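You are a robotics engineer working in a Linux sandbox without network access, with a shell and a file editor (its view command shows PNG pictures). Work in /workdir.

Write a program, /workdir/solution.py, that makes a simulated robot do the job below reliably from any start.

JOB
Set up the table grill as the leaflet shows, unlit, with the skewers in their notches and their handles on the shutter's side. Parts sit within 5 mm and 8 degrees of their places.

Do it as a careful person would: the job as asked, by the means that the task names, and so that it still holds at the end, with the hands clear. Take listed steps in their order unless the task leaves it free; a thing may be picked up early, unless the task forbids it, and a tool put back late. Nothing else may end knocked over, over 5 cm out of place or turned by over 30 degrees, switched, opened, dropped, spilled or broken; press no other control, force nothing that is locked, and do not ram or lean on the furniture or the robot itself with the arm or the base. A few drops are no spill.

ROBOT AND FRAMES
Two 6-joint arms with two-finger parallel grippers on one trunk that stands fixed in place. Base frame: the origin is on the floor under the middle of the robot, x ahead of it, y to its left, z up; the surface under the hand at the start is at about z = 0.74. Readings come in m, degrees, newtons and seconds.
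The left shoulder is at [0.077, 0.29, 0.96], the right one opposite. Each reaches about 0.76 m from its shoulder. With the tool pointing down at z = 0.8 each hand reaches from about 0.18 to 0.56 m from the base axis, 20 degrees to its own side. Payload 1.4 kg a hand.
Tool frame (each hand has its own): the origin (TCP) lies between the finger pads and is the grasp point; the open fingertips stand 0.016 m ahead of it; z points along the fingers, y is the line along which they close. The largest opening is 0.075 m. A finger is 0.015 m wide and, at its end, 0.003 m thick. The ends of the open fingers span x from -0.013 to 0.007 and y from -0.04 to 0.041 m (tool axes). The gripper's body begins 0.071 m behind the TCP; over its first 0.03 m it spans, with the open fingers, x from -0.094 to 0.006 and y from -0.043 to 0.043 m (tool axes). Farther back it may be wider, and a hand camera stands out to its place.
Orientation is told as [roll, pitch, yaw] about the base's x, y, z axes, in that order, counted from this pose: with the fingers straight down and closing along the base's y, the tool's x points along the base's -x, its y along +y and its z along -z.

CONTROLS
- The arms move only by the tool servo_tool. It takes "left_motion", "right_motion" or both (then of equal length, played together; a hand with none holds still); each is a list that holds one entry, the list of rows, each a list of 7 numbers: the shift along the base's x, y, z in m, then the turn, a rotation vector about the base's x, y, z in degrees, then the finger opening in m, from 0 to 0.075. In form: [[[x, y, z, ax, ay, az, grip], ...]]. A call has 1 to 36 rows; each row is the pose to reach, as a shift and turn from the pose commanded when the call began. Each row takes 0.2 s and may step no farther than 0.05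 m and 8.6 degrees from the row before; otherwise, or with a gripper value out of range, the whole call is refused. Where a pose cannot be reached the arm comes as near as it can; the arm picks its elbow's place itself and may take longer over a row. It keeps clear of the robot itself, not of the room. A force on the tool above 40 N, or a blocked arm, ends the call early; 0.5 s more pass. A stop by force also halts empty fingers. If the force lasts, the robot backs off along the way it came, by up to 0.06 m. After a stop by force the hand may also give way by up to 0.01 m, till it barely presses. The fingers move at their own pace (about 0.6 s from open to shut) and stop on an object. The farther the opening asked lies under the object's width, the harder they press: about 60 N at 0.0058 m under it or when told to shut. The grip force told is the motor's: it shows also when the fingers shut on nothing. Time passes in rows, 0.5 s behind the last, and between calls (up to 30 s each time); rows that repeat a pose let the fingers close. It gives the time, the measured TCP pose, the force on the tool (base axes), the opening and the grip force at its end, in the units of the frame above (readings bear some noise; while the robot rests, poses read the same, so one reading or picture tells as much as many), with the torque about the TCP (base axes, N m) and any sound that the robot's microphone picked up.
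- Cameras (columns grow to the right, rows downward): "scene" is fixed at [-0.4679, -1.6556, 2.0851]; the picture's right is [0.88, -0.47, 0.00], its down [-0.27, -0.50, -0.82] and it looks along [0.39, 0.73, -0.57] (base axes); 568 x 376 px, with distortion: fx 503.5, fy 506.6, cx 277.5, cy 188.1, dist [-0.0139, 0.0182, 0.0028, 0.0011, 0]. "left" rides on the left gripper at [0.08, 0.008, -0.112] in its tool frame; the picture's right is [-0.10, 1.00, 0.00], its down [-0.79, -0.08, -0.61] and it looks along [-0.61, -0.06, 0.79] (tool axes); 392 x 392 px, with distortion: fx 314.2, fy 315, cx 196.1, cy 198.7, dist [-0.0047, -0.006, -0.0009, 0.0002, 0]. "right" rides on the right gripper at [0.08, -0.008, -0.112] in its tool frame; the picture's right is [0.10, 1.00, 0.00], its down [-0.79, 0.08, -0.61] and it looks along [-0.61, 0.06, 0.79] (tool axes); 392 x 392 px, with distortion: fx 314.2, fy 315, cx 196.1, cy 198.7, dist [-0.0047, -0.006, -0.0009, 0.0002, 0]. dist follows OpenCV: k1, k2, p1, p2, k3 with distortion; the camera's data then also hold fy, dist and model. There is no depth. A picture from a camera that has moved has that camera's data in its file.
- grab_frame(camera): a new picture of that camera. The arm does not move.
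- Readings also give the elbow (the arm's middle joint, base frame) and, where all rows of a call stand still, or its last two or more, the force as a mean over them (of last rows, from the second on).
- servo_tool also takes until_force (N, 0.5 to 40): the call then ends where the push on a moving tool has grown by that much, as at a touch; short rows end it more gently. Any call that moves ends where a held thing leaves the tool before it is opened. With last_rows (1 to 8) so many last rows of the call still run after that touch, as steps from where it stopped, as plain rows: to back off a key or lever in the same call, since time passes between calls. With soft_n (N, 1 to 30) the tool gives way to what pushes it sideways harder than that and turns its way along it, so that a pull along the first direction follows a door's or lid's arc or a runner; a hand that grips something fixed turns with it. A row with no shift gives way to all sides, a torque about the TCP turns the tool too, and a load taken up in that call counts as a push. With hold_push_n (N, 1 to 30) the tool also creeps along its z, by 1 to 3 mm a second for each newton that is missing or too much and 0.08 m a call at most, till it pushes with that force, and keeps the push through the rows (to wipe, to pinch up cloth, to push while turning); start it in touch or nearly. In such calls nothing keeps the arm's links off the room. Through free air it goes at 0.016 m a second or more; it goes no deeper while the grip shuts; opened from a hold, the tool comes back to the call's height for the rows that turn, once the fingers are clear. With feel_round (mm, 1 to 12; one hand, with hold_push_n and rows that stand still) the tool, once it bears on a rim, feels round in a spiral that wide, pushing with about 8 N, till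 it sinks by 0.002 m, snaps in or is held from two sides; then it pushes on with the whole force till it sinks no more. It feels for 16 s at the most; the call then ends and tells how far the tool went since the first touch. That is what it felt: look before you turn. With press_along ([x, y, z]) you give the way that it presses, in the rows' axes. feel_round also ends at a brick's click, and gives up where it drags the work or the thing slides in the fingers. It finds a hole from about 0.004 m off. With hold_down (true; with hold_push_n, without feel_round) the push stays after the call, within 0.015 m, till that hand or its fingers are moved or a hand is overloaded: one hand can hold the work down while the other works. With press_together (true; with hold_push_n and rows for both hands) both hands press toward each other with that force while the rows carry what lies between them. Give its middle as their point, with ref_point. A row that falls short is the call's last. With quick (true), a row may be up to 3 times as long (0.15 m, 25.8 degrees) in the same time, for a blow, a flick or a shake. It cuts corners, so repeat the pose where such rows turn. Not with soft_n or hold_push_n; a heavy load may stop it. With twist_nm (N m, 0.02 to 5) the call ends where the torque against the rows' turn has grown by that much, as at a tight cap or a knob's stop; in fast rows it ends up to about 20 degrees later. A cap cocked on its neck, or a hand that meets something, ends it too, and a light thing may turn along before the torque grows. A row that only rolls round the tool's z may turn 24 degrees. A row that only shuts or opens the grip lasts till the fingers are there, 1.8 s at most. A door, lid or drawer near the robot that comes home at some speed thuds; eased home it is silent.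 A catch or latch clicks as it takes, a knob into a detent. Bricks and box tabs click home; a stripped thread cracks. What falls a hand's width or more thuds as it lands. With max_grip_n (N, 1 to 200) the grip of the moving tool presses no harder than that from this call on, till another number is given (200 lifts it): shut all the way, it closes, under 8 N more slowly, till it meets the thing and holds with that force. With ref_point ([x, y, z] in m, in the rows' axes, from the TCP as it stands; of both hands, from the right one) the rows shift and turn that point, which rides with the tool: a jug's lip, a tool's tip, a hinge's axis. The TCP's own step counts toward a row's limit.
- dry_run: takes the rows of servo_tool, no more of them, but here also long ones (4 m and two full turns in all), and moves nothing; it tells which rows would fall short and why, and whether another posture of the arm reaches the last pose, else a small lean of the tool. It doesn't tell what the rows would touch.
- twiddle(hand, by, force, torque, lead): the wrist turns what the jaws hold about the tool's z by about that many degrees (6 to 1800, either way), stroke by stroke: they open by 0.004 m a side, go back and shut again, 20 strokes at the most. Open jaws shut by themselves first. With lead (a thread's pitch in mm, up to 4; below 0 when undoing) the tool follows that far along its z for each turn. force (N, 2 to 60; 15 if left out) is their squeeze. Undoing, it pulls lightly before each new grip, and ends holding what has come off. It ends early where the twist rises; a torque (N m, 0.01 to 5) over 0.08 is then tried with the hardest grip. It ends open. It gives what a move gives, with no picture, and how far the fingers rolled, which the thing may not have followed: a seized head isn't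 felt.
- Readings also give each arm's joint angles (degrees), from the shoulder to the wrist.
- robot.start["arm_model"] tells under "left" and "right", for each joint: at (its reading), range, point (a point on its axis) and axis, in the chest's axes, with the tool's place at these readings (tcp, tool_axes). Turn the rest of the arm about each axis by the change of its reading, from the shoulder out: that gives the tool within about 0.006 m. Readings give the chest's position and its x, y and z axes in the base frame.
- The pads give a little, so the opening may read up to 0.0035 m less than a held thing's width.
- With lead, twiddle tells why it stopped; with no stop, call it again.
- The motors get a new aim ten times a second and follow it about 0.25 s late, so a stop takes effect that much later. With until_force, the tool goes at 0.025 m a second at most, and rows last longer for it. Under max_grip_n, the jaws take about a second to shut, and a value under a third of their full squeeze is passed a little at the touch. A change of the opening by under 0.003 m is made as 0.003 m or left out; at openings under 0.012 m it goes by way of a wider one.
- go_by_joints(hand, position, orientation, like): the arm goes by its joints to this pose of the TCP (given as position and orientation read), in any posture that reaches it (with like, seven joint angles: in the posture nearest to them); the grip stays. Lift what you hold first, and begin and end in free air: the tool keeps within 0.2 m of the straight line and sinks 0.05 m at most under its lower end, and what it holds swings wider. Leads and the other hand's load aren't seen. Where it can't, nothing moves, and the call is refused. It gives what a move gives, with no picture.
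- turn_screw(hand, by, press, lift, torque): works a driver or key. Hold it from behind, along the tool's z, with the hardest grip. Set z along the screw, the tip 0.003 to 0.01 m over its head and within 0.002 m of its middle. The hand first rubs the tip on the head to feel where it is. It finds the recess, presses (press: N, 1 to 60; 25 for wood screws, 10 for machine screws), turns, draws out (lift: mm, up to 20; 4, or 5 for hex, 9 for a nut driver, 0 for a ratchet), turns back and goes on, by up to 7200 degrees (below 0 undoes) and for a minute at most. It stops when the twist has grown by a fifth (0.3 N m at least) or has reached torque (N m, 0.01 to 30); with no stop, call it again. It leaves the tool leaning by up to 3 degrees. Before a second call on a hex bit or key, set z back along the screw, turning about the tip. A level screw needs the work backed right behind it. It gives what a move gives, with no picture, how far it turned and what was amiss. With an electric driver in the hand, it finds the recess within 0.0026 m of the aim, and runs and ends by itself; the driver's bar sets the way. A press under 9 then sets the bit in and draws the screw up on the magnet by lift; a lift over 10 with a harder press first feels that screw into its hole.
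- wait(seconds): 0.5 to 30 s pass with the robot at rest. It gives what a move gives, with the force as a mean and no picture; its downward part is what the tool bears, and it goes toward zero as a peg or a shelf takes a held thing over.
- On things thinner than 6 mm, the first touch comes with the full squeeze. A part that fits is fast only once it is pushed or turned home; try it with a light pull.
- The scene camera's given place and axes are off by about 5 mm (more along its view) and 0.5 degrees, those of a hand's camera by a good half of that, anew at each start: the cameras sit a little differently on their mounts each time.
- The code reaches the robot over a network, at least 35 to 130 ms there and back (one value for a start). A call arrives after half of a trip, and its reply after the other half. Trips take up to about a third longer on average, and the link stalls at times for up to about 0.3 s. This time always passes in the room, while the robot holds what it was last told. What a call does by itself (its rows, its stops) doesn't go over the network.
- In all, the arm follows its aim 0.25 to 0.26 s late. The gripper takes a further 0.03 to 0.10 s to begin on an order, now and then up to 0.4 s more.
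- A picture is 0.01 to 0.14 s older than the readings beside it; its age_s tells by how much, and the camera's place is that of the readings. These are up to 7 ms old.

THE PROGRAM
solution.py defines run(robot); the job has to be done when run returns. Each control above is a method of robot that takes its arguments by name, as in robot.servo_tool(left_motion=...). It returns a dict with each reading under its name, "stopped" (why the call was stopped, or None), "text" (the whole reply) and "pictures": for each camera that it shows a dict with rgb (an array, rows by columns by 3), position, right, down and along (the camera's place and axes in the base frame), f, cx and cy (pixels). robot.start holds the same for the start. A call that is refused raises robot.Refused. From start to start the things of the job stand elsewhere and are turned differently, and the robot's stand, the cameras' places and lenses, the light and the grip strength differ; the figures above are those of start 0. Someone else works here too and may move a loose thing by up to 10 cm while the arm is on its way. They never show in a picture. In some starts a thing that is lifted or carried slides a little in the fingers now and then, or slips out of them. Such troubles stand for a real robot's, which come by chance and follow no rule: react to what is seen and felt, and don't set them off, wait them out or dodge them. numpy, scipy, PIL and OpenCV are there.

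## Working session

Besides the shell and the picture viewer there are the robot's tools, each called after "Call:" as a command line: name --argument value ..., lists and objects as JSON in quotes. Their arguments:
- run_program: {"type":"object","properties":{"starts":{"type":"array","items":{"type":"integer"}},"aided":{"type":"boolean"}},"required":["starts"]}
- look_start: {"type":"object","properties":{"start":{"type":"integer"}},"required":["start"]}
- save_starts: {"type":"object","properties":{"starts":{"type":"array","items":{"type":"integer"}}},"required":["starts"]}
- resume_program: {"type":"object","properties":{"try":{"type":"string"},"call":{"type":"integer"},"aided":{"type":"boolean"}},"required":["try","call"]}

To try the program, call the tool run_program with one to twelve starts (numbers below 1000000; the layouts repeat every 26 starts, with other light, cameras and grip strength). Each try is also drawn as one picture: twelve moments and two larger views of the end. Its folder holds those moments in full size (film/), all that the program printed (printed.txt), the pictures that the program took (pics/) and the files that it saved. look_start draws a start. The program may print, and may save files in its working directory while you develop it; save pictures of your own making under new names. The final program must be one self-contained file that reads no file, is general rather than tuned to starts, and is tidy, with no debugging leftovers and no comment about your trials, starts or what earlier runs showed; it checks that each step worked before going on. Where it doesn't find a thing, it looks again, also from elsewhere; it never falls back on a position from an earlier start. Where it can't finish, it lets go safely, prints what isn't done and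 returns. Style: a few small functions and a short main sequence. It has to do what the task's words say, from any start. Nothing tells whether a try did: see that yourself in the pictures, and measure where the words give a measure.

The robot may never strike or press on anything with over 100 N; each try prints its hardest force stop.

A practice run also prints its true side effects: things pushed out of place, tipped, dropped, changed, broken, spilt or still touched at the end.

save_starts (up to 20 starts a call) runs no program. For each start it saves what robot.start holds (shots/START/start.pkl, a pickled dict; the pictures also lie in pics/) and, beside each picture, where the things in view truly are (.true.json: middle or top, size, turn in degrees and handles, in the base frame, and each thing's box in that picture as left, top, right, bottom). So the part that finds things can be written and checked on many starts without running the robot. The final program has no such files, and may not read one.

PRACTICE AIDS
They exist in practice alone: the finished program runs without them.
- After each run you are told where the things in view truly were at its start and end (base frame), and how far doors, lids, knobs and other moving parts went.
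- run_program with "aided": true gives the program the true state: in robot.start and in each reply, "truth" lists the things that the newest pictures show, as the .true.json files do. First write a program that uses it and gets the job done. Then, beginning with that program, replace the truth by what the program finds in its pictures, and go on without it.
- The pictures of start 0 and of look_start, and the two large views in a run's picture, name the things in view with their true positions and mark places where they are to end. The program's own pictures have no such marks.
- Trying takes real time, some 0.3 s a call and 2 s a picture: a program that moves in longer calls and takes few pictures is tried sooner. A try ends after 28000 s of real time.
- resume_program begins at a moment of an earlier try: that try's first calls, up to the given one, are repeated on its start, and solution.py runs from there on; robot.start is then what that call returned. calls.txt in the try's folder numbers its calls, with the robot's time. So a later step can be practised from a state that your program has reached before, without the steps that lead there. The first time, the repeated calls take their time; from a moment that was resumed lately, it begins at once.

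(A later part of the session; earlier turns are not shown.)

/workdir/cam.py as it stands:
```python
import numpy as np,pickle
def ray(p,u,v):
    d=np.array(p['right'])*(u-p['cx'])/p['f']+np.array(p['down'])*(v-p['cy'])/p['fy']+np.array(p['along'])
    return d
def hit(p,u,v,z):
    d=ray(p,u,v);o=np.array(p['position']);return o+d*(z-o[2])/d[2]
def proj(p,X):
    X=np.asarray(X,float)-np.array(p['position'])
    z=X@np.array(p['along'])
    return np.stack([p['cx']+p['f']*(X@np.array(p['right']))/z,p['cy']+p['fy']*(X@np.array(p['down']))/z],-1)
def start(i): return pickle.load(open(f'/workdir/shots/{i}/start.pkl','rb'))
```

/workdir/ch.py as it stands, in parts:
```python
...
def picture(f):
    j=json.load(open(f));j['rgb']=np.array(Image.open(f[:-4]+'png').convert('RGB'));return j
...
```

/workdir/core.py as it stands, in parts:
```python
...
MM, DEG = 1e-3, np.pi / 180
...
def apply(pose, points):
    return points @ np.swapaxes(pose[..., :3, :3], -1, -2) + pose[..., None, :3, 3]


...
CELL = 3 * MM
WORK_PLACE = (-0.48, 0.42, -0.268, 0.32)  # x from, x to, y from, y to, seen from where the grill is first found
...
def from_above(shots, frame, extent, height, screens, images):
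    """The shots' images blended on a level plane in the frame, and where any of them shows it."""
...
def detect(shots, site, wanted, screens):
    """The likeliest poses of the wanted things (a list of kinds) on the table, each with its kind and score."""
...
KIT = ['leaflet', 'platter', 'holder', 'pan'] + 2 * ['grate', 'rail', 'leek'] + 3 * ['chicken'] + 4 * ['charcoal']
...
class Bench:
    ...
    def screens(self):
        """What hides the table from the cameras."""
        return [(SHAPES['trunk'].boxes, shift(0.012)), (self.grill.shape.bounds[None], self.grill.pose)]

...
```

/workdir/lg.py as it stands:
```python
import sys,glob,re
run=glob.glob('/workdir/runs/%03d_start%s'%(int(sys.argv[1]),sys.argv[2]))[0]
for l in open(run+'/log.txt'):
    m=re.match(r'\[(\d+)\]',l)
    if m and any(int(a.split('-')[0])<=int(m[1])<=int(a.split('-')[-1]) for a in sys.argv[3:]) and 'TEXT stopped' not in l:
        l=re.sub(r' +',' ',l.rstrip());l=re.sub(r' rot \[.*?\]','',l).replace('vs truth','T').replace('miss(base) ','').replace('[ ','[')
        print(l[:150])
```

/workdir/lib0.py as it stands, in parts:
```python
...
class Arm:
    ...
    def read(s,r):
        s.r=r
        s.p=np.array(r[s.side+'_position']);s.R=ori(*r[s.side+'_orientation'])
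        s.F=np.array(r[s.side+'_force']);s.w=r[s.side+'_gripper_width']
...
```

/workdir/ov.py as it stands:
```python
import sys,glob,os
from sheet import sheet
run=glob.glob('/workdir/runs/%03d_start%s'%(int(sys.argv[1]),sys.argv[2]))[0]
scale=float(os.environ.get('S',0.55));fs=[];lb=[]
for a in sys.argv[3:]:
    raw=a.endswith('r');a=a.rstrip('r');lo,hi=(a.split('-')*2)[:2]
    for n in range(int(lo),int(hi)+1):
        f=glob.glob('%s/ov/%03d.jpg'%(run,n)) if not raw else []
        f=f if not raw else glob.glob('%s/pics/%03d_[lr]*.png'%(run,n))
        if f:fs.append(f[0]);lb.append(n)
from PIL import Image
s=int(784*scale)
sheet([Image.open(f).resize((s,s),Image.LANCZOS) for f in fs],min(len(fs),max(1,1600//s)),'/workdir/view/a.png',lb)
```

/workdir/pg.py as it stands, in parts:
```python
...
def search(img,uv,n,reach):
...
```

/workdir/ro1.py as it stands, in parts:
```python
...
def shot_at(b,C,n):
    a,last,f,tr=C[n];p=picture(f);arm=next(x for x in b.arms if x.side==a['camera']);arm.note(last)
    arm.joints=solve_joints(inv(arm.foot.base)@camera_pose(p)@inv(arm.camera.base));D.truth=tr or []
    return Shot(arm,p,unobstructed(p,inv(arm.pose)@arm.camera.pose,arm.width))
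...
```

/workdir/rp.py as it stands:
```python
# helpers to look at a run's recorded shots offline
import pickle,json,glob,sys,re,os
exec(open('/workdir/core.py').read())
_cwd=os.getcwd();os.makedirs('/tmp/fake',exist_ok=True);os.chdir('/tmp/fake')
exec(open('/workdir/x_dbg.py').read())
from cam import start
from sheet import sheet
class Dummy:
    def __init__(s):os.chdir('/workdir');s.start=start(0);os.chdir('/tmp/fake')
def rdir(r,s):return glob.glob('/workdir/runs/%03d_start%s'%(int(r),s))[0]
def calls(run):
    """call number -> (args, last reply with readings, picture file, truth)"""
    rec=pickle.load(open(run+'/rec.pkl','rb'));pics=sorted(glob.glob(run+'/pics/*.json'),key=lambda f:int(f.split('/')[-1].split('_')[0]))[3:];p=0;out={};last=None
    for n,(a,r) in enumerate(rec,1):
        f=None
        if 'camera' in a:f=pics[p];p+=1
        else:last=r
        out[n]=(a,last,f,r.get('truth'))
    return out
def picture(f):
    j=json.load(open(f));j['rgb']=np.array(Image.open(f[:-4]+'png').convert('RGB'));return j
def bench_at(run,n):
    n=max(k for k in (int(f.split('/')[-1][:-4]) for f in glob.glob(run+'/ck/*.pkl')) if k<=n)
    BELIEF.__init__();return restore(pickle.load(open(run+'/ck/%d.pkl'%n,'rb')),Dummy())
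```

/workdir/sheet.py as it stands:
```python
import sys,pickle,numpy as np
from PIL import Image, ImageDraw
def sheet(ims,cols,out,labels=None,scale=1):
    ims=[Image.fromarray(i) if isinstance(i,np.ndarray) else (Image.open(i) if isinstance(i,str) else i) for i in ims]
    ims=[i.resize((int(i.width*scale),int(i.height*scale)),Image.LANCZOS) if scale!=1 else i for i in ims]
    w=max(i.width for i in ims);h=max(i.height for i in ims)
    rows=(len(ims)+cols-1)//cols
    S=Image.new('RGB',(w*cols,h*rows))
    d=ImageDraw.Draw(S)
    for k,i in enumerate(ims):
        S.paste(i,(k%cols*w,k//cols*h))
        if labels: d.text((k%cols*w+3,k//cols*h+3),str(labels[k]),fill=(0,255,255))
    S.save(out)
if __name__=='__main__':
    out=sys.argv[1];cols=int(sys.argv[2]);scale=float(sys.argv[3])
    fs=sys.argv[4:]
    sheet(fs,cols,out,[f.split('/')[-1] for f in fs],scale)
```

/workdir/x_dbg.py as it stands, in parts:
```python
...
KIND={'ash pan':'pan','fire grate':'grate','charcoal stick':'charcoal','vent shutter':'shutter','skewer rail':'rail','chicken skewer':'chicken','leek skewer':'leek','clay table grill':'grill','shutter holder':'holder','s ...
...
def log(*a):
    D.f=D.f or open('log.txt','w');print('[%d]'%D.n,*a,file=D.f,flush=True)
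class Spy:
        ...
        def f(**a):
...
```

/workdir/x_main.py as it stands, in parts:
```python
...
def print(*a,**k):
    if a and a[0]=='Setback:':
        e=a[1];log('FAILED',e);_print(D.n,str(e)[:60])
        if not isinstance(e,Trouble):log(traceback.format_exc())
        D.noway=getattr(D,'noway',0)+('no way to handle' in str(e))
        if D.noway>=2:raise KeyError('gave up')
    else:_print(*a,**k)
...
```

```bash
cd /workdir && cat runs/024_start94/printed.txt | cut -c1-200; python lg.py 24 94 300-700 | grep -v "  go \|move \[\|loc . grill\|grip 75" | cut -c1-140 | head -150
```

```text
139 the pan is not where it was
353 no way to handle the charcoal
510 stopped in row 5 (right hand): the held thing left the tool;
653 the charcoal does not go into its place
829 the charcoal does not go into its place
998 the charcoal does not go into its place
1164 the charcoal does not go into its place
1336 the charcoal does not go into its place
1505 the charcoal does not go into its place
Not in place: charcoal, charcoal, charcoal, charcoal, rail, rail, chicken, leek, chicken, leek, chicken
left 11 carries 14
14 seen; char 133.5 52/0, char 19.2 5/0, char 198.5 -17/0, char 304.7 -70/0, chic 203.1 -88/0, chic 211.6 -88/0, chic 230.0 -88/0, leek 275.5 -87/0, leek 316.4 -74/0, rail 152.2, rail 209.2
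[300] grip 0.0 -> 31.7
[301] cheapest 0.0 0.0s
[302] go r [26.7 43.8 59.6 46.5 8.9 12.9] miss [-0.3 0.1 -0.8 0.1 -0.5 -0.8] 0.8s
[303] loc r grate 0.89*/0.89 520 moved (-0.1 -0.5 -0.1|0.2 -0.1 -0.1) T [-0.8 2.1 0.5] tilt 6
[303] cheapest 0.0 0.0s
[303] release (-0.0 -0.0 1.0|0.0 0.0 0.0) opening 43
[303] entry (array([-1, -1]), 1)
[304] go r [25.3 47.2 62.7 28.2 18. 16.7] miss [0.2 -0.1 0.4 0.9 0.2 -0.3] 0.1s
[306] loc r grate 0.86*/0.86 520 moved (0.0 -0.1 0.0|-0.1 0.0 -0.0) T [1.3 2.2 0.4] tilt 7
[309] inside [-2.7 5. 4.1] top 5.7
[313] loc r grate 0.00 0 moved (0.0 0.0 0.0|-0.0 0.0 -0.0) T [1. 0.9 0.8] tilt 1
[313] bottom grate [-1.5 1.3 2.1] top 3.4
[313] before release TRUE [0. -0.4 3. ] yaw 0 tilt 1
[314] grip 43.2 -> 42.8
[317] go r [10.6 53.1 50.6 61.7 -14.4 92.4] miss [0. -0.2 0.2 -0. 0.3 0.1] 0.1s
[318] inspect grate 0.88 (-1.5 -0.2 -0.3|-0.0 0.0 -0.4)
[318] inspected grate 0.88/0.89 err [-0.7 0. -0.2] tilt 0 TRUE [1. -0.4 0. ] yaw 0 tilt 0
[318] PLACED grate (-1.3 -0.3 -0.2|-0.0 0.0 -0.4) True
[318] CHECKPOINT 11 cpu 103 wall 895
[318] cheapest 0.0 0.0s
[318] cheapest 0.0 0.0s
[318] cheapest 0.7 0.1s
[318] cheapest 0.0 0.0s
[318] barred 0
[318] cheapest 0.5 0.0s
[318] cheapest 0.0 0.0s
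[318] cheapest 0.7 0.1s
[318] cheapest 6.3 8.8s
[318] cheapest 6.3 0.0s
[319] grip 32.0 -> 31.5
[320] go r [-19.4 53.7 66.1 64.2 -18. -3.6] miss [0.1 0.3 -0.5 0.1 0.6 0.3] 0.1s
[321] loc r charcoal 1.00 55 moved (-4.6 2.0 -0.1|-0.0 -0.0 0.9) T [-1.1 -2.1 1. ] tilt 0
[323] loc r charcoal 0.92*/0.95 62 moved (0.3 0.4 -0.2|-0.0 0.0 0.3) T [-1.4 -1.7 0.9] tilt 0
[326] grip 0.0 -> 21.7
[327] cheapest 2.8 0.1s
[328] go r [25.4 55.9 49. 48. -3.8 107.3] miss [-0.2 -0.2 -0.3 0.4 0. -0.4] 0.5s
[329] loc r charcoal 1.00 52 moved (-0.1 0.0 -0.1|-0.0 1.4 -0.9) T [-0.4 0.5 0.9] tilt 19
[329] cheapest 3.4 0.0s
[329] release (-0.0 -0.0 2.0|12.0 -0.0 -0.0) opening 32
[330] go r [27.9 57.2 51. 39.3 11.7 110. ] miss [-0.3 0.1 0. 0.2 -0.7 -0.6] 0.1s
[332] loc r charcoal 0.91*/0.98 52 moved (0.1 -0.2 -0.0|0.3 -0.4 -0.3) T [-0.2 -0.7 0.9] tilt 26
[336] loc r charcoal 0.90*/0.91 50 moved (0.1 0.0 -0.0|0.3 0.4 0.1) T [1.4 0.8 1.1] tilt 26
[336] bottom charcoal [-1.6 3.8 3.5] top 4.2
[337] nudged [-1.5 3.7 3.6]
[338] nudged [1.1 -1.6 2.2]
[339] nudged [0.9 -3.2 2. ]
[340] cheapest 3.6 0.0s
[341] go r [31.1 55.1 52.7 40.1 9.2 112.1] miss [0.1 -0.2 0.5 -0.5 0.4 -0.4] 0.1s
[342] loc r charcoal 0.77/0.88*/0.93 50 moved (-0.6 0.1 -0.4|-0.8 2.9 0.6) T [0.2 0.8 1.9] tilt 26
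[342] cheapest 3.5 0.0s
[342] release (-0.0 -0.0 -1.0|12.0 0.0 -0.0) opening 32
[343] go r [29. 58.1 48.2 42.3 15.1 110.5] miss [0.1 -0.4 -0.3 1.2 -0.7 0.5] 0.1s
[345] loc r charcoal 0.93 51 moved (-0.4 0.0 0.0|-0.1 1.1 0.7) T [1.9 1.2 -0.1] tilt 27
[349] loc r charcoal 0.96 51 moved (-0.6 -0.0 -0.1|0.2 0.2 0.2) T [-1.8 -0.9 -0.2] tilt 29
[349] bottom charcoal [-2.6 4.9 4.8] top 5.6
[350] nudged [-1.4 2.8 5.1]
[351] cheapest 3.2 0.0s
[352] go r [30.7 57.1 50.4 38.3 15.3 111. ] miss [-0.1 -0.2 -0.3 0.6 0.1 0.3] 0.1s
[353] loc r charcoal 0.84/0.96* 50 moved (0.5 -0.4 -0.7|1.3 5.3 2.2) T [-0.3 0.3 -0.1] tilt 30
[353] TROUBLE in cheapest : no way to handle the charcoal
[353] FAILED no way to handle the charcoal
[355] go r [22.9 44.6 51.5 60.7 -2.2 32.6] miss [-0.1 0.2 -0. -0.1 -0.3 0.1] 0.1s
[357] cheapest 0.0 1.5s
[358] loc r charcoal 0.94 49 moved (-0.2 0.2 0.6|-0.2 -0.5 -0.1) T [-0.1 2.4 0.6] tilt 18
[358] cheapest 0.0 1.7s
[358] release (-0.0 0.0 -1.0|0.0 -0.0 180.0) opening 32
[359] go r [-9.4 46.5 62.7 59.6 -15.3 11.8] miss [0.1 -0. -0.7 0.7 0.1 -0.1] 0.1s
[361] loc r charcoal 0.87/0.97* 51 moved (-0.3 0.2 0.4|-1.0 -1.8 -1.0) T [1. 1.9 1.4] tilt 15
[365] loc r charcoal 0.97 51 moved (-0.2 -0.1 -0.2|-0.2 0.9 0.1) T [-0.6 1.5 -0.1] tilt 17
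[365] bottom charcoal [-1.7 0.4 2.1] top 2.9
[366] nudged [0.1 0.4 2.1]
[366] before release TRUE [218. -81.9 -49.8] yaw 67 tilt 17
[367] grip 32.0 -> 31.5
[368] opened TRUE [215. -81.9 -51.8] yaw 64 tilt 0
[369] grip 32.0 -> 31.5
[373] go r [25.6 50.4 46.4 60. 3.1 12.6] miss [-0. -0.7 0.8 -0.3 -0.5 -0.2] 0.1s
[375] go r [1.4 18.4 76.6 72.5 2. -102.7] miss [0. -0.4 1. -1.2 0.1 0.3] 0.1s
[377] go r [-5.5 24.6 80.1 48.5 2. -78.1] miss [-0.1 -0.2 -0.3 0.7 -0.2 -0.6] 0.1s
[379] go r [37.6 21.5 80.4 75.4 15.3 40.9] miss [0.1 -0.2 0.8 -0.5 0.1 -0.1] 0.1s
[381] go r [14.3 53.2 44.3 57.6 13.4 -31.3] miss [-0. 1.1 -2.8 1.3 0.5 0.7] 0.1s
[383] go r [8.6 44.1 60.6 45.9 -11.8 105. ] miss [0.3 -0.8 2.2 -1.3 0.6 -0.3] 0.1s
[385] go r [12.4 54.7 46.1 46.4 -21.4 -71.6] miss [0. 1. -2.4 1.9 0.5 0.4] 0.1s
[387] go r [0.6 39.3 78.1 61.5 20.2 -70.3] miss [0.5 0.4 -0.9 0.5 -0.5 -0. ] 0.1s
[390] go l [-32.6 56.6 41.2 51.4 -2.9 -34.1] miss [-0. -0.1 1.1 -0.6 0.3 0.1] 0.1s
[392] go l [-10.7 21.6 67.1 81. -4.5 -43.7] miss [-0.3 0.2 -1.9 1.2 0. -0.6] 0.1s
[394] go l [-9.1 37.3 77.3 35.6 -17.7 87.7] miss [0.4 -0.2 0.6 -0.8 0.4 0.2] 0.0s
[396] go l [-33.8 -2.5 95.6 73. -13.5 63.4] miss [0.3 0.2 0.1 -0.2 -0.3 0.8] 0.1s
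[398] go l [-10. 44.4 62.4 33.9 -3. -36. ] miss [-0.1 -1.2 2.7 -1.5 -0.2 0.1] 0.1s
[400] go l [0.8 59.2 47.5 28.1 -14.3 4.5] miss [-0.1 -0.5 0.5 -0.2 0.3 -0.8] 0.1s
[402] go l [-12.7 52. 53.6 33.2 3.4 43.5] miss [-0.1 0.6 -0.6 0.1 -1.1 -0.1] 0.1s
[404] go l [-24.8 11.5 101.4 53.1 -27.3 52.9] miss [0.5 -0.6 0.4 -0. 1. 0.4] 0.1s
[406] go l [-5.9 49.2 52.6 51.2 -16.8 80.1] miss [-0.4 0.2 -0.8 0.2 -0.7 -0.3] 0.1s
[408] go l [-34. 25.5 79.5 73.8 -3.9 -62. ] miss [0. -0.6 1.3 -1.2 -0.2 0.8] 0.1s
[410] go l [-11.7 46.9 49.1 53.3 -9.4 89.7] miss [-0.4 -0.5 0.5 -0.1 -0.3 -0.9] 0.1s
[412] go l [-7.9 23.6 95.4 48.5 -20.7 60.8] miss [0.6 0.3 0.1 -0. 0.7 1.3] 0.1s
[414] go l [-22.7 54.1 51.3 52.6 -3.9 72.6] miss [-0. -0.6 0.9 -1.2 -0.8 -0.9] 0.1s
[416] go l [-21.2 32. 86. 50.7 14.2 -97.8] miss [-0.4 -0.3 1.1 -1. -0.5 0.3] 0.1s
[419] go r [3.2 -2.5 109.3 49.2 -1.2 104.2] miss [-0. -0.5 0.5 -0. -0. -0.1] 0.1s
[421] go r [1.7 34.6 64. 61.2 -9.1 102.4] miss [0.1 -0.9 1.5 -1.5 0.4 0.6] 0.1s
[423] go r [10.7 30.5 76.1 81.3 14.3 -70.5] miss [0.1 -0.8 1.5 -1.4 0.2 0.4] 0.1s
[425] go r [-6.6 36.7 67.2 53.7 -10.1 101.8] miss [0. 0. -0.5 1. -0. -0.6] 0.1s
[427] go r [0. 50. 47.7 57.8 7.5 -97.6] miss [-0. 0.8 -1.9 1.2 -0.1 0.4] 0.1s
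[429] go r [43.7 30.2 72. 69.8 25. -30.8] miss [-0.3 0.3 0.8 -0.9 -0.3 -0.8] 0.1s
[431] go r [0.6 62.4 44. 48.8 -12.6 88.4] miss [0.2 0. -1.3 1.6 0.2 -0.1] 0.1s
[433] go r [-23.2 33.9 87.5 58.2 1.5 66.5] miss [-0. 0.3 -0.2 0.3 -0.4 0.5] 0.1s
[435] go r [9.6 32.7 71.3 76.1 4.1 28.2] miss [0.2 -0.5 1.1 -0.9 -0. 0.5] 0.1s
[437] go r [19.2 41.1 57.3 66.4 13.3 -94.3] miss [-0.5 -1.5 1.6 -0.6 -0.6 -0.6] 0.1s
[439] go r [-10.9 53.2 52.9 59.7 -10.3 84. ] miss [0.1 0.4 -0.8 0.4 0.2 -0.8] 0.1s
[441] go r [16.5 22.7 89.4 52.1 -21.9 74.4] miss [-0.1 -0. 0.3 -0. -0.2 0.6] 0.1s
[443] go r [7. 7.5 130.2 21. 19.1 -97.3] miss [-0.1 0.3 -0.6 0.8 -0.4 -0.1] 0.1s
[445] go r [2.2 62.5 41. 52.2 -9.2 90.8] miss [-0.2 1.1 -2. 1.6 -0.3 -0.7] 0.1s
[447] go r [34.4 42. 67.1 63.2 -2.7 5.3] miss [-0.1 0.3 -0.8 0.7 -0.5 0.4] 0.3s
[449] go r [-1.8 51.8 55.2 54.2 15.5 -111.6] miss [-0.2 -0.3 0.2 0. -0.5 -0.3] 0.1s
[451] go r [37.1 48.6 69.6 66.7 26.3 -26.4] miss [-0. 0.5 -0.7 0.2 -0. -0.4] 0.1s
[454] go l [-9.8 29.7 73.3 66.5 -15.4 63.2] miss [0.3 -1. 1.4 -0.9 0.3 0.5] 0.1s
[456] go l [7. 52. 42.7 66.9 14.8 -101.3] miss [0.1 0.6 -1.2 0.4 0.1 0.6] 0.1s
[458] go l [-11.9 14.7 89.8 47.7 8.6 -94.9] miss [0.2 -0. 0.4 0.2 0.7 -0.6] 0.1s
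[460] go l [-15.6 51.7 62.4 32. -13.9 99.4] miss [0.1 -0.4 0.7 -0.1 0.7 0.5] 0.1s
[462] go l [-10.5 40.2 71.8 81.2 -8.9 9.9] miss [0.1 0.2 0.2 -0.2 -0.1 0.6] 0.1s
[464] go l [-8.8 53.4 43.3 62. -21.7 69.2] miss [-0.1 0.4 -1. 0.9 0.3 -0.9] 0.1s
[466] go l [-10.8 31.4 96.4 36.3 24.5 -70.1] miss [0.4 0.4 -0.7 1.3 -0. 0.9] 0.1s
[468] go l [-21.5 43.4 64.7 34.5 4.8 52. ] miss [-0.1 1. -2.3 2. 0.2 -0.3] 0.1s
[469] things Counter({'charcoal': 3, 'chicken': 3, 'grate': 2, 'rail': 2, 'leek': 2, 'leaflet': 1, 'shutter': 1, 'pan': 1, 'holder': 1}) 30s
[469] CHECKPOINT 11 cpu 151 wall 1316
[469] cheapest 0.0 0.0s
[469] cheapest 0.0 0.0s
[469] cheapest 0.7 0.1s
[469] cheapest 0.0 0.0s
[469] barred 0
[469] cheapest 0.5 0.0s
[469] cheapest 0.0 0.0s
[469] cheapest 0.7 0.1s
[469] cheapest 6.2 7.4s
[469] cheapest 6.2 0.0s
[470] grip 32.0 -> 31.9
[472] go r [-12.7 62.9 48.4 68. -18.6 9.8] miss [0.3 0.1 -0.7 0.5 0.1 -0.1] 0.2s
[473] loc r charcoal 1.00 57 moved (-1.2 0.1 -0.1|-0.0 -0.0 -0.1) T [0.4 -0.9 0.6] tilt 0
[475] loc r charcoal 0.97 61 moved (-0.5 1.9 -0.1|-0.1 0.0 0.5) T [-1.3 -0.4 0.5] tilt 0
[478] grip 0.0 -> 21.9
[479] cheapest 2.6 0.1s
[480] go r [30.6 59.2 42. 49. 13.9 111.8] miss [-0.1 -0.5 -0. 0.8 -0.4 -0.5] 1.0s
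[481] loc r charcoal 1.00 52 moved (-1.2 0.2 -0.4|-0.3 2.4 -0.9) T [-0.6 1. 0.9] tilt 28
[481] cheapest 2.6 0.0s
[481] release (0.0 -0.0 2.0|12.0 -0.0 0.0) opening 32
[482] go r [28.1 57.4 50.4 39.9 13.2 109.9] miss [0.1 0.6 -0.1 0.2 0.5 0.7] 0.1s
[484] loc r charcoal 0.91*/0.98 51 moved (-0.2 -0.0 -0.2|0.0 0.7 0.3) T [0.3 0.4 1.3] tilt 31
[488] loc r charcoal 0.92 51 moved (-0.5 -0.1 -0.1|-0.0 0.2 0.1) T [-2. -1. 0.6] tilt 31
[488] bottom charcoal [-3. 3.4 2.2] top 2.6
[489] nudged [-0.8 2.9 2.3]
[490] nudged [0.3 -0.3 2.3]
```

```bash
cd /workdir && sed -i 's/if m and any/if m and not re.search(r"\\]\\s+go |grip 75|cheapest",l) and any/' lg.py && python lg.py 24 94 490-660 | grep -v "move \[\|loc . grill" | cut -c1-140 | head -90; S=0.4 python ov.py 24 94 329 332 336 342 345 349 488 
```

```text
[490] nudged [0.3 -0.3 2.3]
[490] before release TRUE [-1. 1.1 3.2] yaw 0 tilt 31
[491] grip 32.2 -> 31.7
[492] opened TRUE [1. 3.1 0.2] yaw -5 tilt 0
[493] grip 32.2 -> 31.7
[497] inspect charcoal 0.94 (1.2 4.0 -0.0|-1.2 0.2 -4.7)
[499] inspect charcoal 0.92 (2.3 3.3 0.1|-0.8 0.0 -6.1)
[501] inspect charcoal 0.89 (2.2 3.6 0.1|0.1 -0.0 -5.9)
[501] inspected charcoal 0.89/0.92 err [1.1 0.5 -0.1] tilt 0 TRUE [1. 3.1 0.2] yaw -5 tilt 0
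[501] PLACED charcoal (2.2 3.3 0.1|0.0 -0.0 -6.0) False
[501] CHECKPOINT 11 cpu 163 wall 1404
[502] grip 32.0 -> 31.7
[504] loc r charcoal 0.87 60 moved (-0.9 -0.8 -0.2|1.5 -0.2 0.5) T [0.3 -0.4 -0.2] tilt 0
[506] loc r charcoal 0.81 65 moved (-0.7 -0.4 0.1|1.3 -0.1 0.3) T [-0.4 -0.6 -0.1] tilt 0
[509] grip 0.0 -> 20.1
[510] STOPPED stopped in row 5 (right hand): the held thing left the tool; the commanded pose is now the measured one
[510] TROUBLE in move : stopped in row 5 (right hand): the held thing left the tool; the commanded pose is now the measured one
[510] FAILED stopped in row 5 (right hand): the held thing left the tool; the commanded pose is now the measured one
[512] grip 8.0 -> 8.0
[615] things Counter({'chicken': 3, 'grate': 2, 'rail': 2, 'charcoal': 2, 'leek': 2, 'leaflet': 1, 'shutter': 1, 'pan': 1, 'holder': 1}) 27s
[615] CHECKPOINT 11 cpu 193 wall 1709
[615] barred 0
[616] grip 32.0 -> 31.7
[619] loc r charcoal 0.96 57 moved (5.1 2.0 -0.1|-0.0 0.0 -0.5) T [-3.7 0. 0.8] tilt 0
[619] loc r rail 0.93 128 moved (-2.3 -1.2 -0.2|0.3 -0.0 0.8) T [-1.7 -1.1 0.2] tilt 0
[621] loc r charcoal 0.93 68 moved (-0.5 -0.6 -0.1|0.0 0.0 -0.1) T [-3. 0.4 0.7] tilt 0
[624] grip 0.0 -> 22.4
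[627] loc r charcoal 0.92*/0.92 54 moved (1.9 0.3 -0.3|-0.4 0.2 -0.6) T [-1.7 -0.4 4.1] tilt 21
[627] release (-0.0 -0.0 2.0|-0.0 -6.3 179.9) opening 33
[630] loc r charcoal 0.89/0.98* 50 moved (-5.4 0.1 -0.1|-0.3 1.2 1.3) T [1.1 -0.9 3.3] tilt 17
[634] loc r charcoal 0.96 49 moved (-0.1 0.1 0.2|0.4 1.3 -0.4) T [0.6 -1.9 3.8] tilt 20
[634] release (0.0 -0.0 -1.0|0.0 -6.3 179.9) opening 27
[637] loc r charcoal 0.97 49 moved (-0.1 -0.0 0.2|-0.0 0.2 0.1) T [3.6 -0.2 3. ] tilt 22
[641] loc r charcoal 0.89*/0.87 49 moved (-0.1 -0.0 -0.0|0.2 0.2 -0.0) T [-0.7 -1.6 5. ] tilt 20
[641] release (0.0 -0.0 -1.0|0.0 -6.3 179.9) opening 27
[644] loc r charcoal 0.95 49 moved (-0.0 -0.0 -0.0|0.2 -0.3 0.2) T [4.3 0.5 2.4] tilt 22
[648] loc r charcoal 0.92*/0.92* 49 moved (-0.0 -0.1 -0.1|-0.1 0.2 -0.1) T [-0.5 -1.5 5.2] tilt 23
[648] release (0.0 -0.0 -1.0|0.0 -6.3 179.9) opening 27
[651] loc r charcoal 1.00 49 moved (-0.0 -0.0 -0.0|-0.0 -0.1 0.1) T [4. -0.7 2.2] tilt 23
[653] FAILED the charcoal does not go into its place
[658] loc r charcoal 0.91*/0.94 49 moved (0.0 -0.0 -0.0|0.0 -0.2 0.2) T [1.6 0.2 4.8] tilt 20
[658] release (-0.0 0.0 2.0|-0.0 -0.0 180.0) opening 33
```

View /workdir/view/a.png

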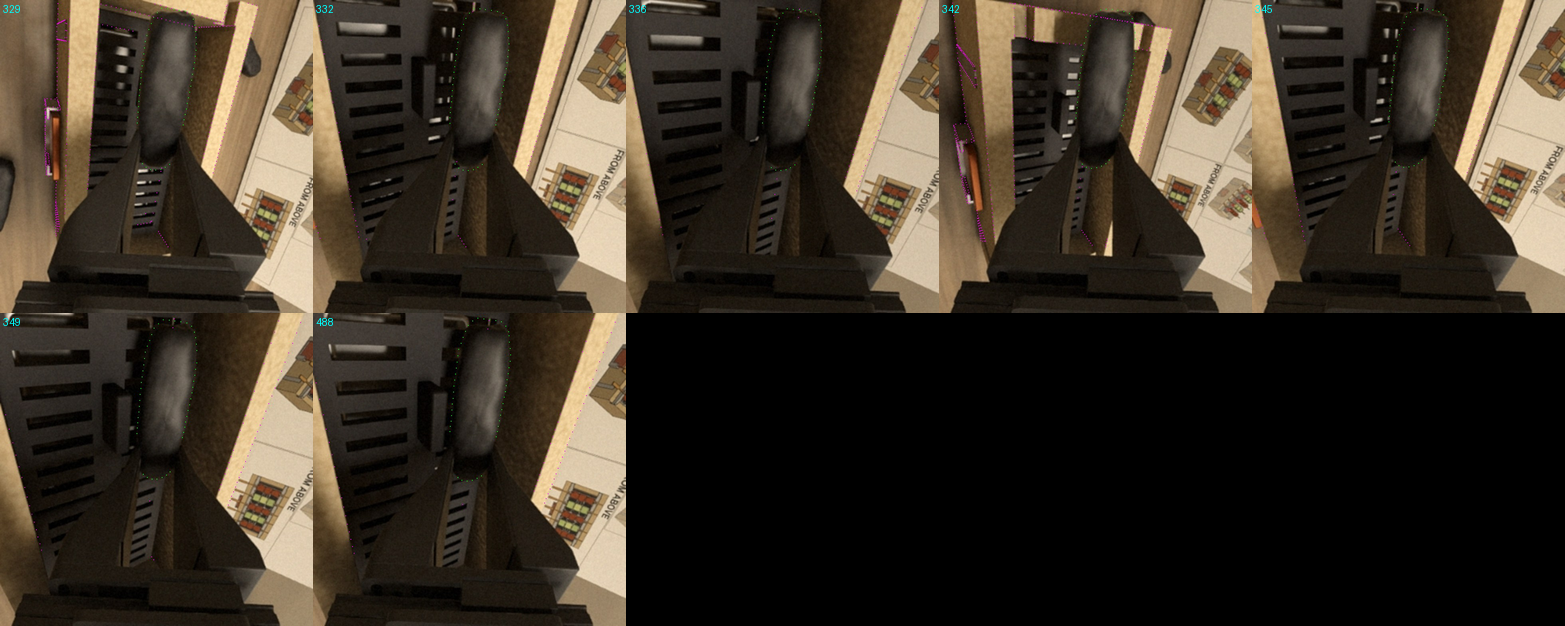

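```bash
cd /workdir && python - <<'E'
import glob,re
for d in sorted(glob.glob('runs/0*')):
    try:L=open(d+'/log.txt').read().split('\n')
    except: continue
    for i,l in enumerate(L):
        if 'STOPPED' in l and 'left the tool' in l:
            n=int(l[1:l.index(']')])
            g=[x for x in L[:i] if re.search(r'grip 0.0 ->',x)][-1]
            k=[x for x in L[:i] if re.search(r'loc . (?!grill)',x)][-1].split()[3]
            w=[x for x in L[i:i+4] if 'TROUBLE in' in x]
            print(d[5:],n,'since grip',n-int(g[1:g.index(']')]),k,g.split('->')[1],re.search(r'row \d+',l)[0] if 'row' in l else '',w[0].split()[3] if w else '')
E
grep -n "things" runs/024_start94/log.txt | cut -c1-200; cat runs/024_start94/printed.txt >/dev/null; ls runs/024_start94; cat t16.py; cat far.py
```

```text
012_start2 141 since grip 3 charcoal  23.5 row 4 go
019_start35 169 since grip 2 grate  7.7 row 10 go
019_start43 120 since grip 1 grate  7.8 row 5 move
019_start47 125 since grip 1 grate  7.7 row 5 move
019_start47 279 since grip 1 charcoal  23.8 row 5 move
021_start17 89 since grip 2 leek  23.6 row 3 move
022_start52 206 since grip 3 charcoal  23.8 row 18 go
022_start60 128 since grip 2 grate  31.6 row 4 go
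022_start67 192 since grip 2 charcoal  21.6 row 7 go
023_start83 72 since grip 2 pan  5.5 row 9 go
023_start83 479 since grip 2 chicken  25.4 row 19 go
023_start89 152 since grip 1 charcoal  21.6 row 5 move
023_start89 307 since grip 1 charcoal  22.4 row 5 move
024_start94 510 since grip 1 charcoal  20.1 row 5 move
86:[109] things Counter({'charcoal': 3, 'chicken': 3, 'grate': 2, 'rail': 2, 'leek': 2, 'leaflet': 1, 'pan': 1, 'holder': 1, 'shutter': 1}) 38s
214:[235] things Counter({'charcoal': 3, 'chicken': 3, 'grate': 2, 'rail': 2, 'leek': 2, 'leaflet': 1, 'shutter': 1, 'pan': 1, 'holder': 1}) 35s
524:[469] things Counter({'charcoal': 3, 'chicken': 3, 'grate': 2, 'rail': 2, 'leek': 2, 'leaflet': 1, 'shutter': 1, 'pan': 1, 'holder': 1}) 30s
683:[615] things Counter({'chicken': 3, 'grate': 2, 'rail': 2, 'charcoal': 2, 'leek': 2, 'leaflet': 1, 'shutter': 1, 'pan': 1, 'holder': 1}) 27s
870:[781] things Counter({'chicken': 3, 'grate': 2, 'rail': 2, 'charcoal': 2, 'leek': 2, 'leaflet': 1, 'shutter': 1, 'pan': 1, 'holder': 1}) 28s
1059:[950] things Counter({'chicken': 3, 'grate': 2, 'rail': 2, 'charcoal': 2, 'leek': 2, 'leaflet': 1, 'shutter': 1, 'pan': 1, 'holder': 1}) 30s
1244:[1117] things Counter({'chicken': 3, 'grate': 2, 'rail': 2, 'charcoal': 2, 'leek': 2, 'leaflet': 1, 'shutter': 1, 'pan': 1, 'holder': 1}) 25s
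1434:[1287] things Counter({'chicken': 3, 'grate': 2, 'rail': 2, 'charcoal': 2, 'leek': 2, 'leaflet': 1, 'shutter': 1, 'pan': 1, 'holder': 1}) 28s
1629:[1456] things Counter({'chicken': 3, 'grate': 2, 'rail': 2, 'charcoal': 2, 'leek': 2, 'leaflet': 1, 'shutter': 1, 'pan': 1, 'holder': 1}) 31s
calls.txt
ck
film
film.png
log.txt
ov
pics
printed.txt
rec.pkl
solution.py
# offline run with a perfect robot and the true layout
import sys,os,time
os.makedirs('/tmp/fake',exist_ok=True)
exec(open('/workdir/core.py').read());exec(open('/workdir/x_dbg.py').read())
import core,t14,ds
from cam import start
class Fake:
    class Refused(Exception):pass
    def __init__(s,n):
        s.start=start(n);s.r={k:v for k,v in s.start.items()};s.width=0.01
    def grab_frame(s,camera):
        a=next(a for a in D.bench.arms if a.side==camera);c=a.reading@a.camera.base
        return dict(pictures={camera:dict(s.start['pictures'][camera],position=c[:3,3],right=c[:3,0],down=c[:3,1],along=c[:3,2])})
    def servo_tool(s,**k):
        for side in('left','right'):
            if side+'_motion' in k:
                rows=np.array(k[side+'_motion'][0]);d=np.diff(np.vstack([0*rows[0],rows]),axis=0)
                assert len(rows)<=36 and norm(d[:,:3],axis=1).max()<=.05
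                R=Rotation.from_rotvec(np.vstack([[0,0,0],rows[:,3:6]]),degrees=True);assert (R[1:]*R[:-1].inv()).magnitude().max()<8.6*DEG
                s.r[side+'_position']=s.r[side+'_position']+rows[-1,:3]
                s.r[side+'_orientation']=(R[-1]*Rotation.from_euler('xyz',s.r[side+'_orientation'],degrees=True)).as_euler('xyz',degrees=True)
                s.r[side+'_gripper_width']=max(rows[-1,6],s.width)
        return dict(s.r,stopped=None)
Shot.locate=lambda *a,**k:1.0
fit_with_leeway=lambda s,sp,*l:(setattr(D,'sights',[]),(np.zeros(6),sp,1.0,0))[1]
_take=take
def take(bench,pick,grip):
    R.width=grips(pick.part.kind)[2][grip];out.append('%s %s%.1f'%(pick.part.kind[:3],pick.arm.side[0],pick.least[grip]));return _take(bench,pick,grip)
_ch=cheapest
def cheapest(plans,*a):
    r=_ch(plans,*a);D.cost=r[0];return r
_pc=plan_carry
def plan_carry(*a):
    r=_pc(*a);out.append('|%.1f'%D.cost);return r
def layout(n):
    return pickle.load(open('/workdir/layouts.pkl','rb'))[n]
if __name__=='__main__':
  for n in map(int,sys.argv[1:]):
    os.chdir('/workdir');R=Fake(n);BELIEF.__init__();T,leaf=layout(n);b=Bench(Spy(R));out=[];t0=time.time();os.chdir('/tmp/fake')
    for k,p in T:
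        t=Thing(k,p,LYING)
        if k=='grill':b.grill=t
        else:b.things.append(t)
    b.site=b.grill.pose;b.things.append(Thing('leaflet',b.grill.pose@shift(*leaf)@turn(X,-30*DEG),LYING))
    for _ in range(24):
        if not pending(b):break
        kind,place=pending(b)[0]
        try:advance(b,pending(b))
        except Trouble as e:
            part=next((a.held for a in b.arms if a.held),None) or [t for t in b.things if t.kind==kind and not seated(t)][0]
            out.append('[%s %.2f %.2f]'%(e,*part.middle[:2]));part.put(place,LYING,b.grill)
            for a in b.arms:a.held=None
    import resource;print(n,round(time.time()-t0),'%dMB'%(resource.getrusage(0).ru_maxrss/1000),' '.join(out),flush=True)
# the cheapest pick of every part, with all loose parts but the fixed ones taken away
import sys
exec(open('/workdir/t16.py').read().split("if __name__")[0])
def bench(n):
    global R
    os.chdir('/workdir');R=Fake(n);BELIEF.__init__();T,leaf=layout(n);b=Bench(Spy(R));os.chdir('/tmp/fake')
    for k,p in T:
        t=Thing(k,p,LYING)
        if k=='grill':b.grill=t
        else:b.things.append(t)
    b.site=b.grill.pose;b.things.append(Thing('leaflet',b.grill.pose@shift(*leaf)@turn(X,-30*DEG),LYING))
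    return b
ORDER=['shutter','pan','grate','charcoal','rail','chicken','leek']
if __name__=='__main__':
  for n in range(26):
    b=bench(n);all_=b.things;out=[]
    for part in all_:
        if part.kind not in ORDER:continue
        b.things=[t for t in all_ if t is part or t.kind not in ORDER or (ORDER.index(t.kind)>ORDER.index(part.kind) and part.kind!='chicken')]
        try:c=cheapest([[(pick_stop(b,a,part,part.pose),)] for a in b.arms])[0]
        except Trouble:c=np.inf
        if c>6:
            m=part.middle;a=min(b.arms,key=lambda a:norm(m-a.foot.base[:3,3]));d=(m-a.foot.base[:3,3])[:2]
            out.append('%s %.1f r%.3f a%d'%(part.kind,c,norm(d),(np.arctan2(part.pose[Y,X],part.pose[X,X])-np.arctan2(d[1],d[0]))/DEG%180))
    print(n,'%.2f'%b.grill.pose[0,3],' | '.join(out),flush=True)
```

```bash
cd /workdir && cat > sv1.py <<'E'
exec(open('/workdir/ro1.py').read().split("if __name__")[0])
r,s,lo,hi=sys.argv[1:5];run=rdir(r,s);C=calls(run);b=bench_at(run,int(hi))
shots=[shot_at(b,C,n) for n in range(int(lo),int(hi)+1) if C[n][2]]
print(len(shots))
ims=[]
rgb,seen=from_above(shots,b.site,WORK_PLACE,12*MM,b.screens(),lambda s:np.moveaxis(s.picture['rgb'].astype(np.float32),-1,0))
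ims.append(np.moveaxis(rgb,0,-1))
m,seen=from_above(shots,b.site,WORK_PLACE,12*MM,b.screens(),lambda s:s.colours)
col=np.array([(0,0,255),(255,255,255),(255,0,0),(255,200,0),(0,255,0)])
ims.append(np.einsum('kij,kc->ijc',m,col)+(~seen)[...,None]*60)
im=np.concatenate([i.transpose(1,0,2)[::-1] for i in ims],0).clip(0,255).astype(np.uint8)
Image.fromarray(im).resize((im.shape[1]*3,im.shape[0]*3),Image.BICUBIC).save('/workdir/view/a.png')
for k,p,sc in detect(shots,b.site,KIT,b.screens()):print(k,((inv(b.site)@p)[:2,3]*1000).round(),'%.2f'%sc)
seen={}
for n in range(1,int(hi)+1):
    for t in C[n][3] or []:seen[t['name'],tuple(np.round(t['centre'],3))]=t
print([(KIND.get(k[0]),(apply(inv(b.site),np.array([k[1]]))[0,:2]*1000).round().tolist()) for k in seen if KIND.get(k[0]) in('charcoal','platter')])
E
python sv1.py 24 94 10 109
```

```text
48
leaflet [ 42. 212.] 0.54
pan [258. 101.] 0.92
grate [204. -61.] 0.53
grate [ 219. -184.] 0.52
rail [ -12. -169.] 0.73
rail [ -60. -226.] 0.60
charcoal [360. -16.] 0.62
charcoal [ 321. -172.] 0.60
charcoal [  72. -124.] 0.55
chicken [-288.  -34.] 0.55
chicken [-285.  -85.] 0.52
chicken [-282. -133.] 0.45
leek [-297.  173.] 0.79
leek [-318.   41.] 0.63
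holder [-267. -217.] 0.63
[('charcoal', [325.0, -167.0]), ('charcoal', [366.0, -10.0]), ('charcoal', [80.0, -116.0]), ('platter', [-258.0, -22.0]), ('charcoal', [-96.0, 145.0])]
```

View /workdir/view/a.png

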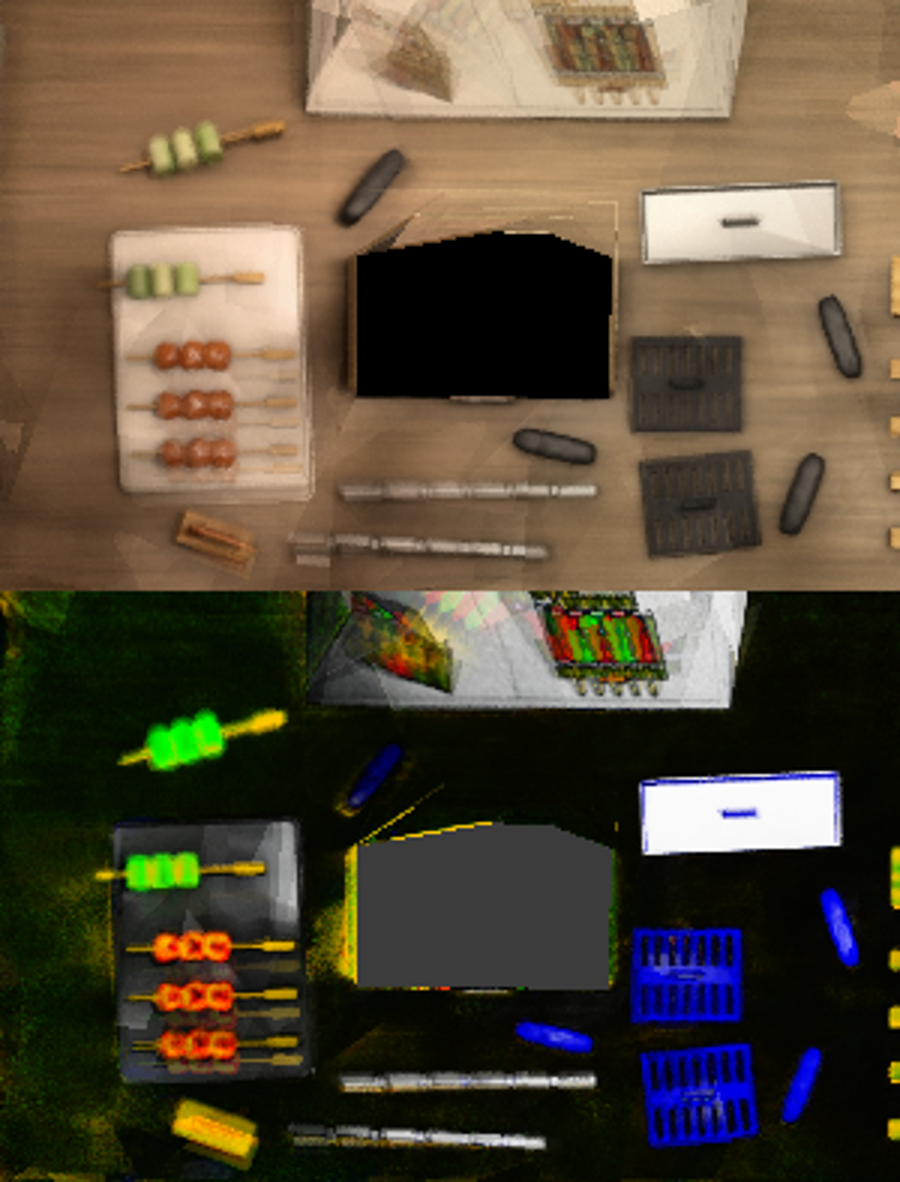

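```bash
cd /workdir && cat > sv2.py <<'E'
# cache normalised colour features of the first survey's mosaics
exec(open('/workdir/ro1.py').read().split("if __name__")[0])
def feats(self):
    logs = np.log(cv2.GaussianBlur(self.picture['rgb'].astype(np.float32), (0, 0), 0.8) + 4)
    light, warm, green = np.moveaxis(logs @ np.float32([[1 / 3, 1, -0.45], [1 / 3, 0, 1], [1 / 3, -1, -0.55]]), -1, 0)
    wood = self.free * np.exp(-((warm - 0.42) / 0.12) ** 2 - ((green - 0.02) / 0.05) ** 2) + 1e-6
    w0=warm
    for _ in range(3):
        warm, green = warm - np.average(warm, weights=wood), green - np.average(green, weights=wood)
        wood = self.free * np.exp(-(warm / 0.09) ** 2 - (green / 0.025) ** 2) + 1e-6
    off=w0-warm
    warm = warm - (cv2.medianBlur(np.uint8(warm.clip(0, 0.3) * 255), 101) / 255) * (warm / 0.1).clip(0, 1)
    light = light - np.average(light, weights=wood)
    light = light - cv2.blur(light * wood, (91, 91)) / (cv2.blur(wood, (91, 91)) + 0.01)
    return np.float32([light,warm,green,off])
if __name__=='__main__':
  for run in sorted(glob.glob('/workdir/runs/02[0-4]*')):
    try:
        hi=min(int(f.split('/')[-1][:-4]) for f in glob.glob(run+'/ck/*.pkl'));C=calls(run);b=bench_at(run,hi)
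    except Exception as e:print(run,e);continue
    shots=[shot_at(b,C,n) for n in range(10,min(hi,48)+1) if C[n][2]]
    m,seen=from_above(shots,b.site,WORK_PLACE,12*MM,b.screens(),feats)
    tr={}
    for n in range(1,hi+1):
        for t in C[n][3] or []:tr[t['name'],tuple(np.round(t['centre'],3))]=t
    out=[]
    def at(p):
        q=apply(inv(b.site),np.array([p]))[0];i,j=int((q[0]-WORK_PLACE[0])/CELL),int((q[1]-WORK_PLACE[2])/CELL)
        return np.median(m[:,i-1:i+2,j-1:j+2].reshape(4,-1),1)
    for th in b.things:
        pass
    ch=np.array([at(th.middle) for th in b.things if th.kind=='charcoal']+[at(t['centre']) for k,t in tr.items() if KIND.get(k[0])=='charcoal'])
    pl=[at(np.array(t['centre'])+(-.1,.06,0)) for k,t in tr.items() if KIND.get(k[0])=='platter']
    print(run[14:],hi,'off %.2f'%np.median(m[3][seen]),'char light %.2f warm %.2f..%.2f'%(ch[:,0].max(),ch[:,1].min(),ch[:,1].max()),'platter',np.round(pl[0][:3],2).tolist() if pl else '',flush=True)
E
OMP_NUM_THREADS=1 python sv2.py 2>&1 | sed 's/0000000[0-9]*//g; s/9999999[0-9]*//g' | cut -c1-120
```

```text
/workdir/runs/020_start13 [Errno 2] No such file or directory: '/workdir/runs/020_start13/rec.pkl'
/workdir/runs/020_start16 [Errno 2] No such file or directory: '/workdir/runs/020_start16/rec.pkl'
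/workdir/runs/020_start17 [Errno 2] No such file or directory: '/workdir/runs/020_start17/rec.pkl'
/workdir/runs/021_start17 [Errno 2] No such file or directory: '/workdir/runs/021_start17/rec.pkl'
/workdir/runs/021_start9 [Errno 2] No such file or directory: '/workdir/runs/021_start9/rec.pkl'
/workdir/runs/022_start52 [Errno 2] No such file or directory: '/workdir/runs/022_start52/rec.pkl'
/workdir/runs/022_start53 [Errno 2] No such file or directory: '/workdir/runs/022_start53/rec.pkl'
/workdir/runs/022_start55 [Errno 2] No such file or directory: '/workdir/runs/022_start55/rec.pkl'
022_start57 36 off 0.36 char light -0.13 warm -0.31..-0.26 platter [0.5799999833106995, -0.2800000011920929, -0.02]
022_start60 43 off 0.37 char light -0.10 warm -0.32..-0.04 platter [0.7799999713897705, -0.30000001192092896, -0.03]
/workdir/runs/022_start61 [Errno 2] No such file or directory: '/workdir/runs/022_start61/rec.pkl'
/workdir/runs/022_start63 [Errno 2] No such file or directory: '/workdir/runs/022_start63/rec.pkl'
022_start65 40 off 0.33 char light -0.06 warm -0.31..-0.27 platter [-0.27000001072883606, 0.9300000071525574, 0.05]
/workdir/runs/022_start67 [Errno 2] No such file or directory: '/workdir/runs/022_start67/rec.pkl'
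022_start69 34 off 0.41 char light -0.08 warm -0.33..-0.27 platter [0.36000001430511475, -0.23000000417232513, -0.03]
022_start74 42 off 0.40 char light -0.11 warm -0.30..0.12 platter [-0.20999999344348907, 0.03, 0.00]
/workdir/runs/022_start76 [Errno 2] No such file or directory: '/workdir/runs/022_start76/rec.pkl'
023_start79 34 off 0.36 char light -0.02 warm -0.34..-0.26 platter [0.7799999713897705, -0.23999999463558197, -0.02]
023_start81 36 off 0.41 char light 0.45 warm -0.28..-0.02 platter [0.1, -0.14, -0.01]
023_start83 34 off 0.43 char light -0.16 warm -0.28..-0.24 platter [0.5, -0.23000000417232513, -0.02]
023_start87 38 off 0.38 char light -0.14 warm -0.32..-0.13 platter [0.6399999856948853, -0.27000001072883606, -0.03]
023_start89 34 off 0.34 char light -0.23 warm -0.32..-0.08 platter [0.8199999928474426, -0.30000001192092896, -0.03]
023_start91 36 off 0.43 char light -0.06 warm -0.30..-0.25 platter [-0.30000001192092896, 0.8299999833106995, 0.00]
024_start101 40 off 0.30 char light 0.15 warm -0.29..0.04 platter [0.6700000166893005, -0.28999999165534973, -0.03]
024_start102 36 off 0.38 char light -0.09 warm -0.29..-0.07 platter [-0.6100000143051147, 0.05999999865889549, -0.02]
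024_start115 34 off 0.41 char light -0.15 warm -0.29..-0.27 platter [0.3799999952316284, -0.23999999463558197, -0.02]
024_start86 67 off 0.44 char light -0.01 warm -0.30..-0.09 platter [0.800000011920929, -0.27000001072883606, -0.02]
024_start93 36 off 0.38 char light -0.36 warm -0.30..-0.26 platter [-0.4, 0.6899999976158142, -0.0]
024_start94 109 off 0.46 char light -0.11 warm -0.29..-0.15 platter [-0.36000001430511475, 0.1599999964237213, -0.0]
```

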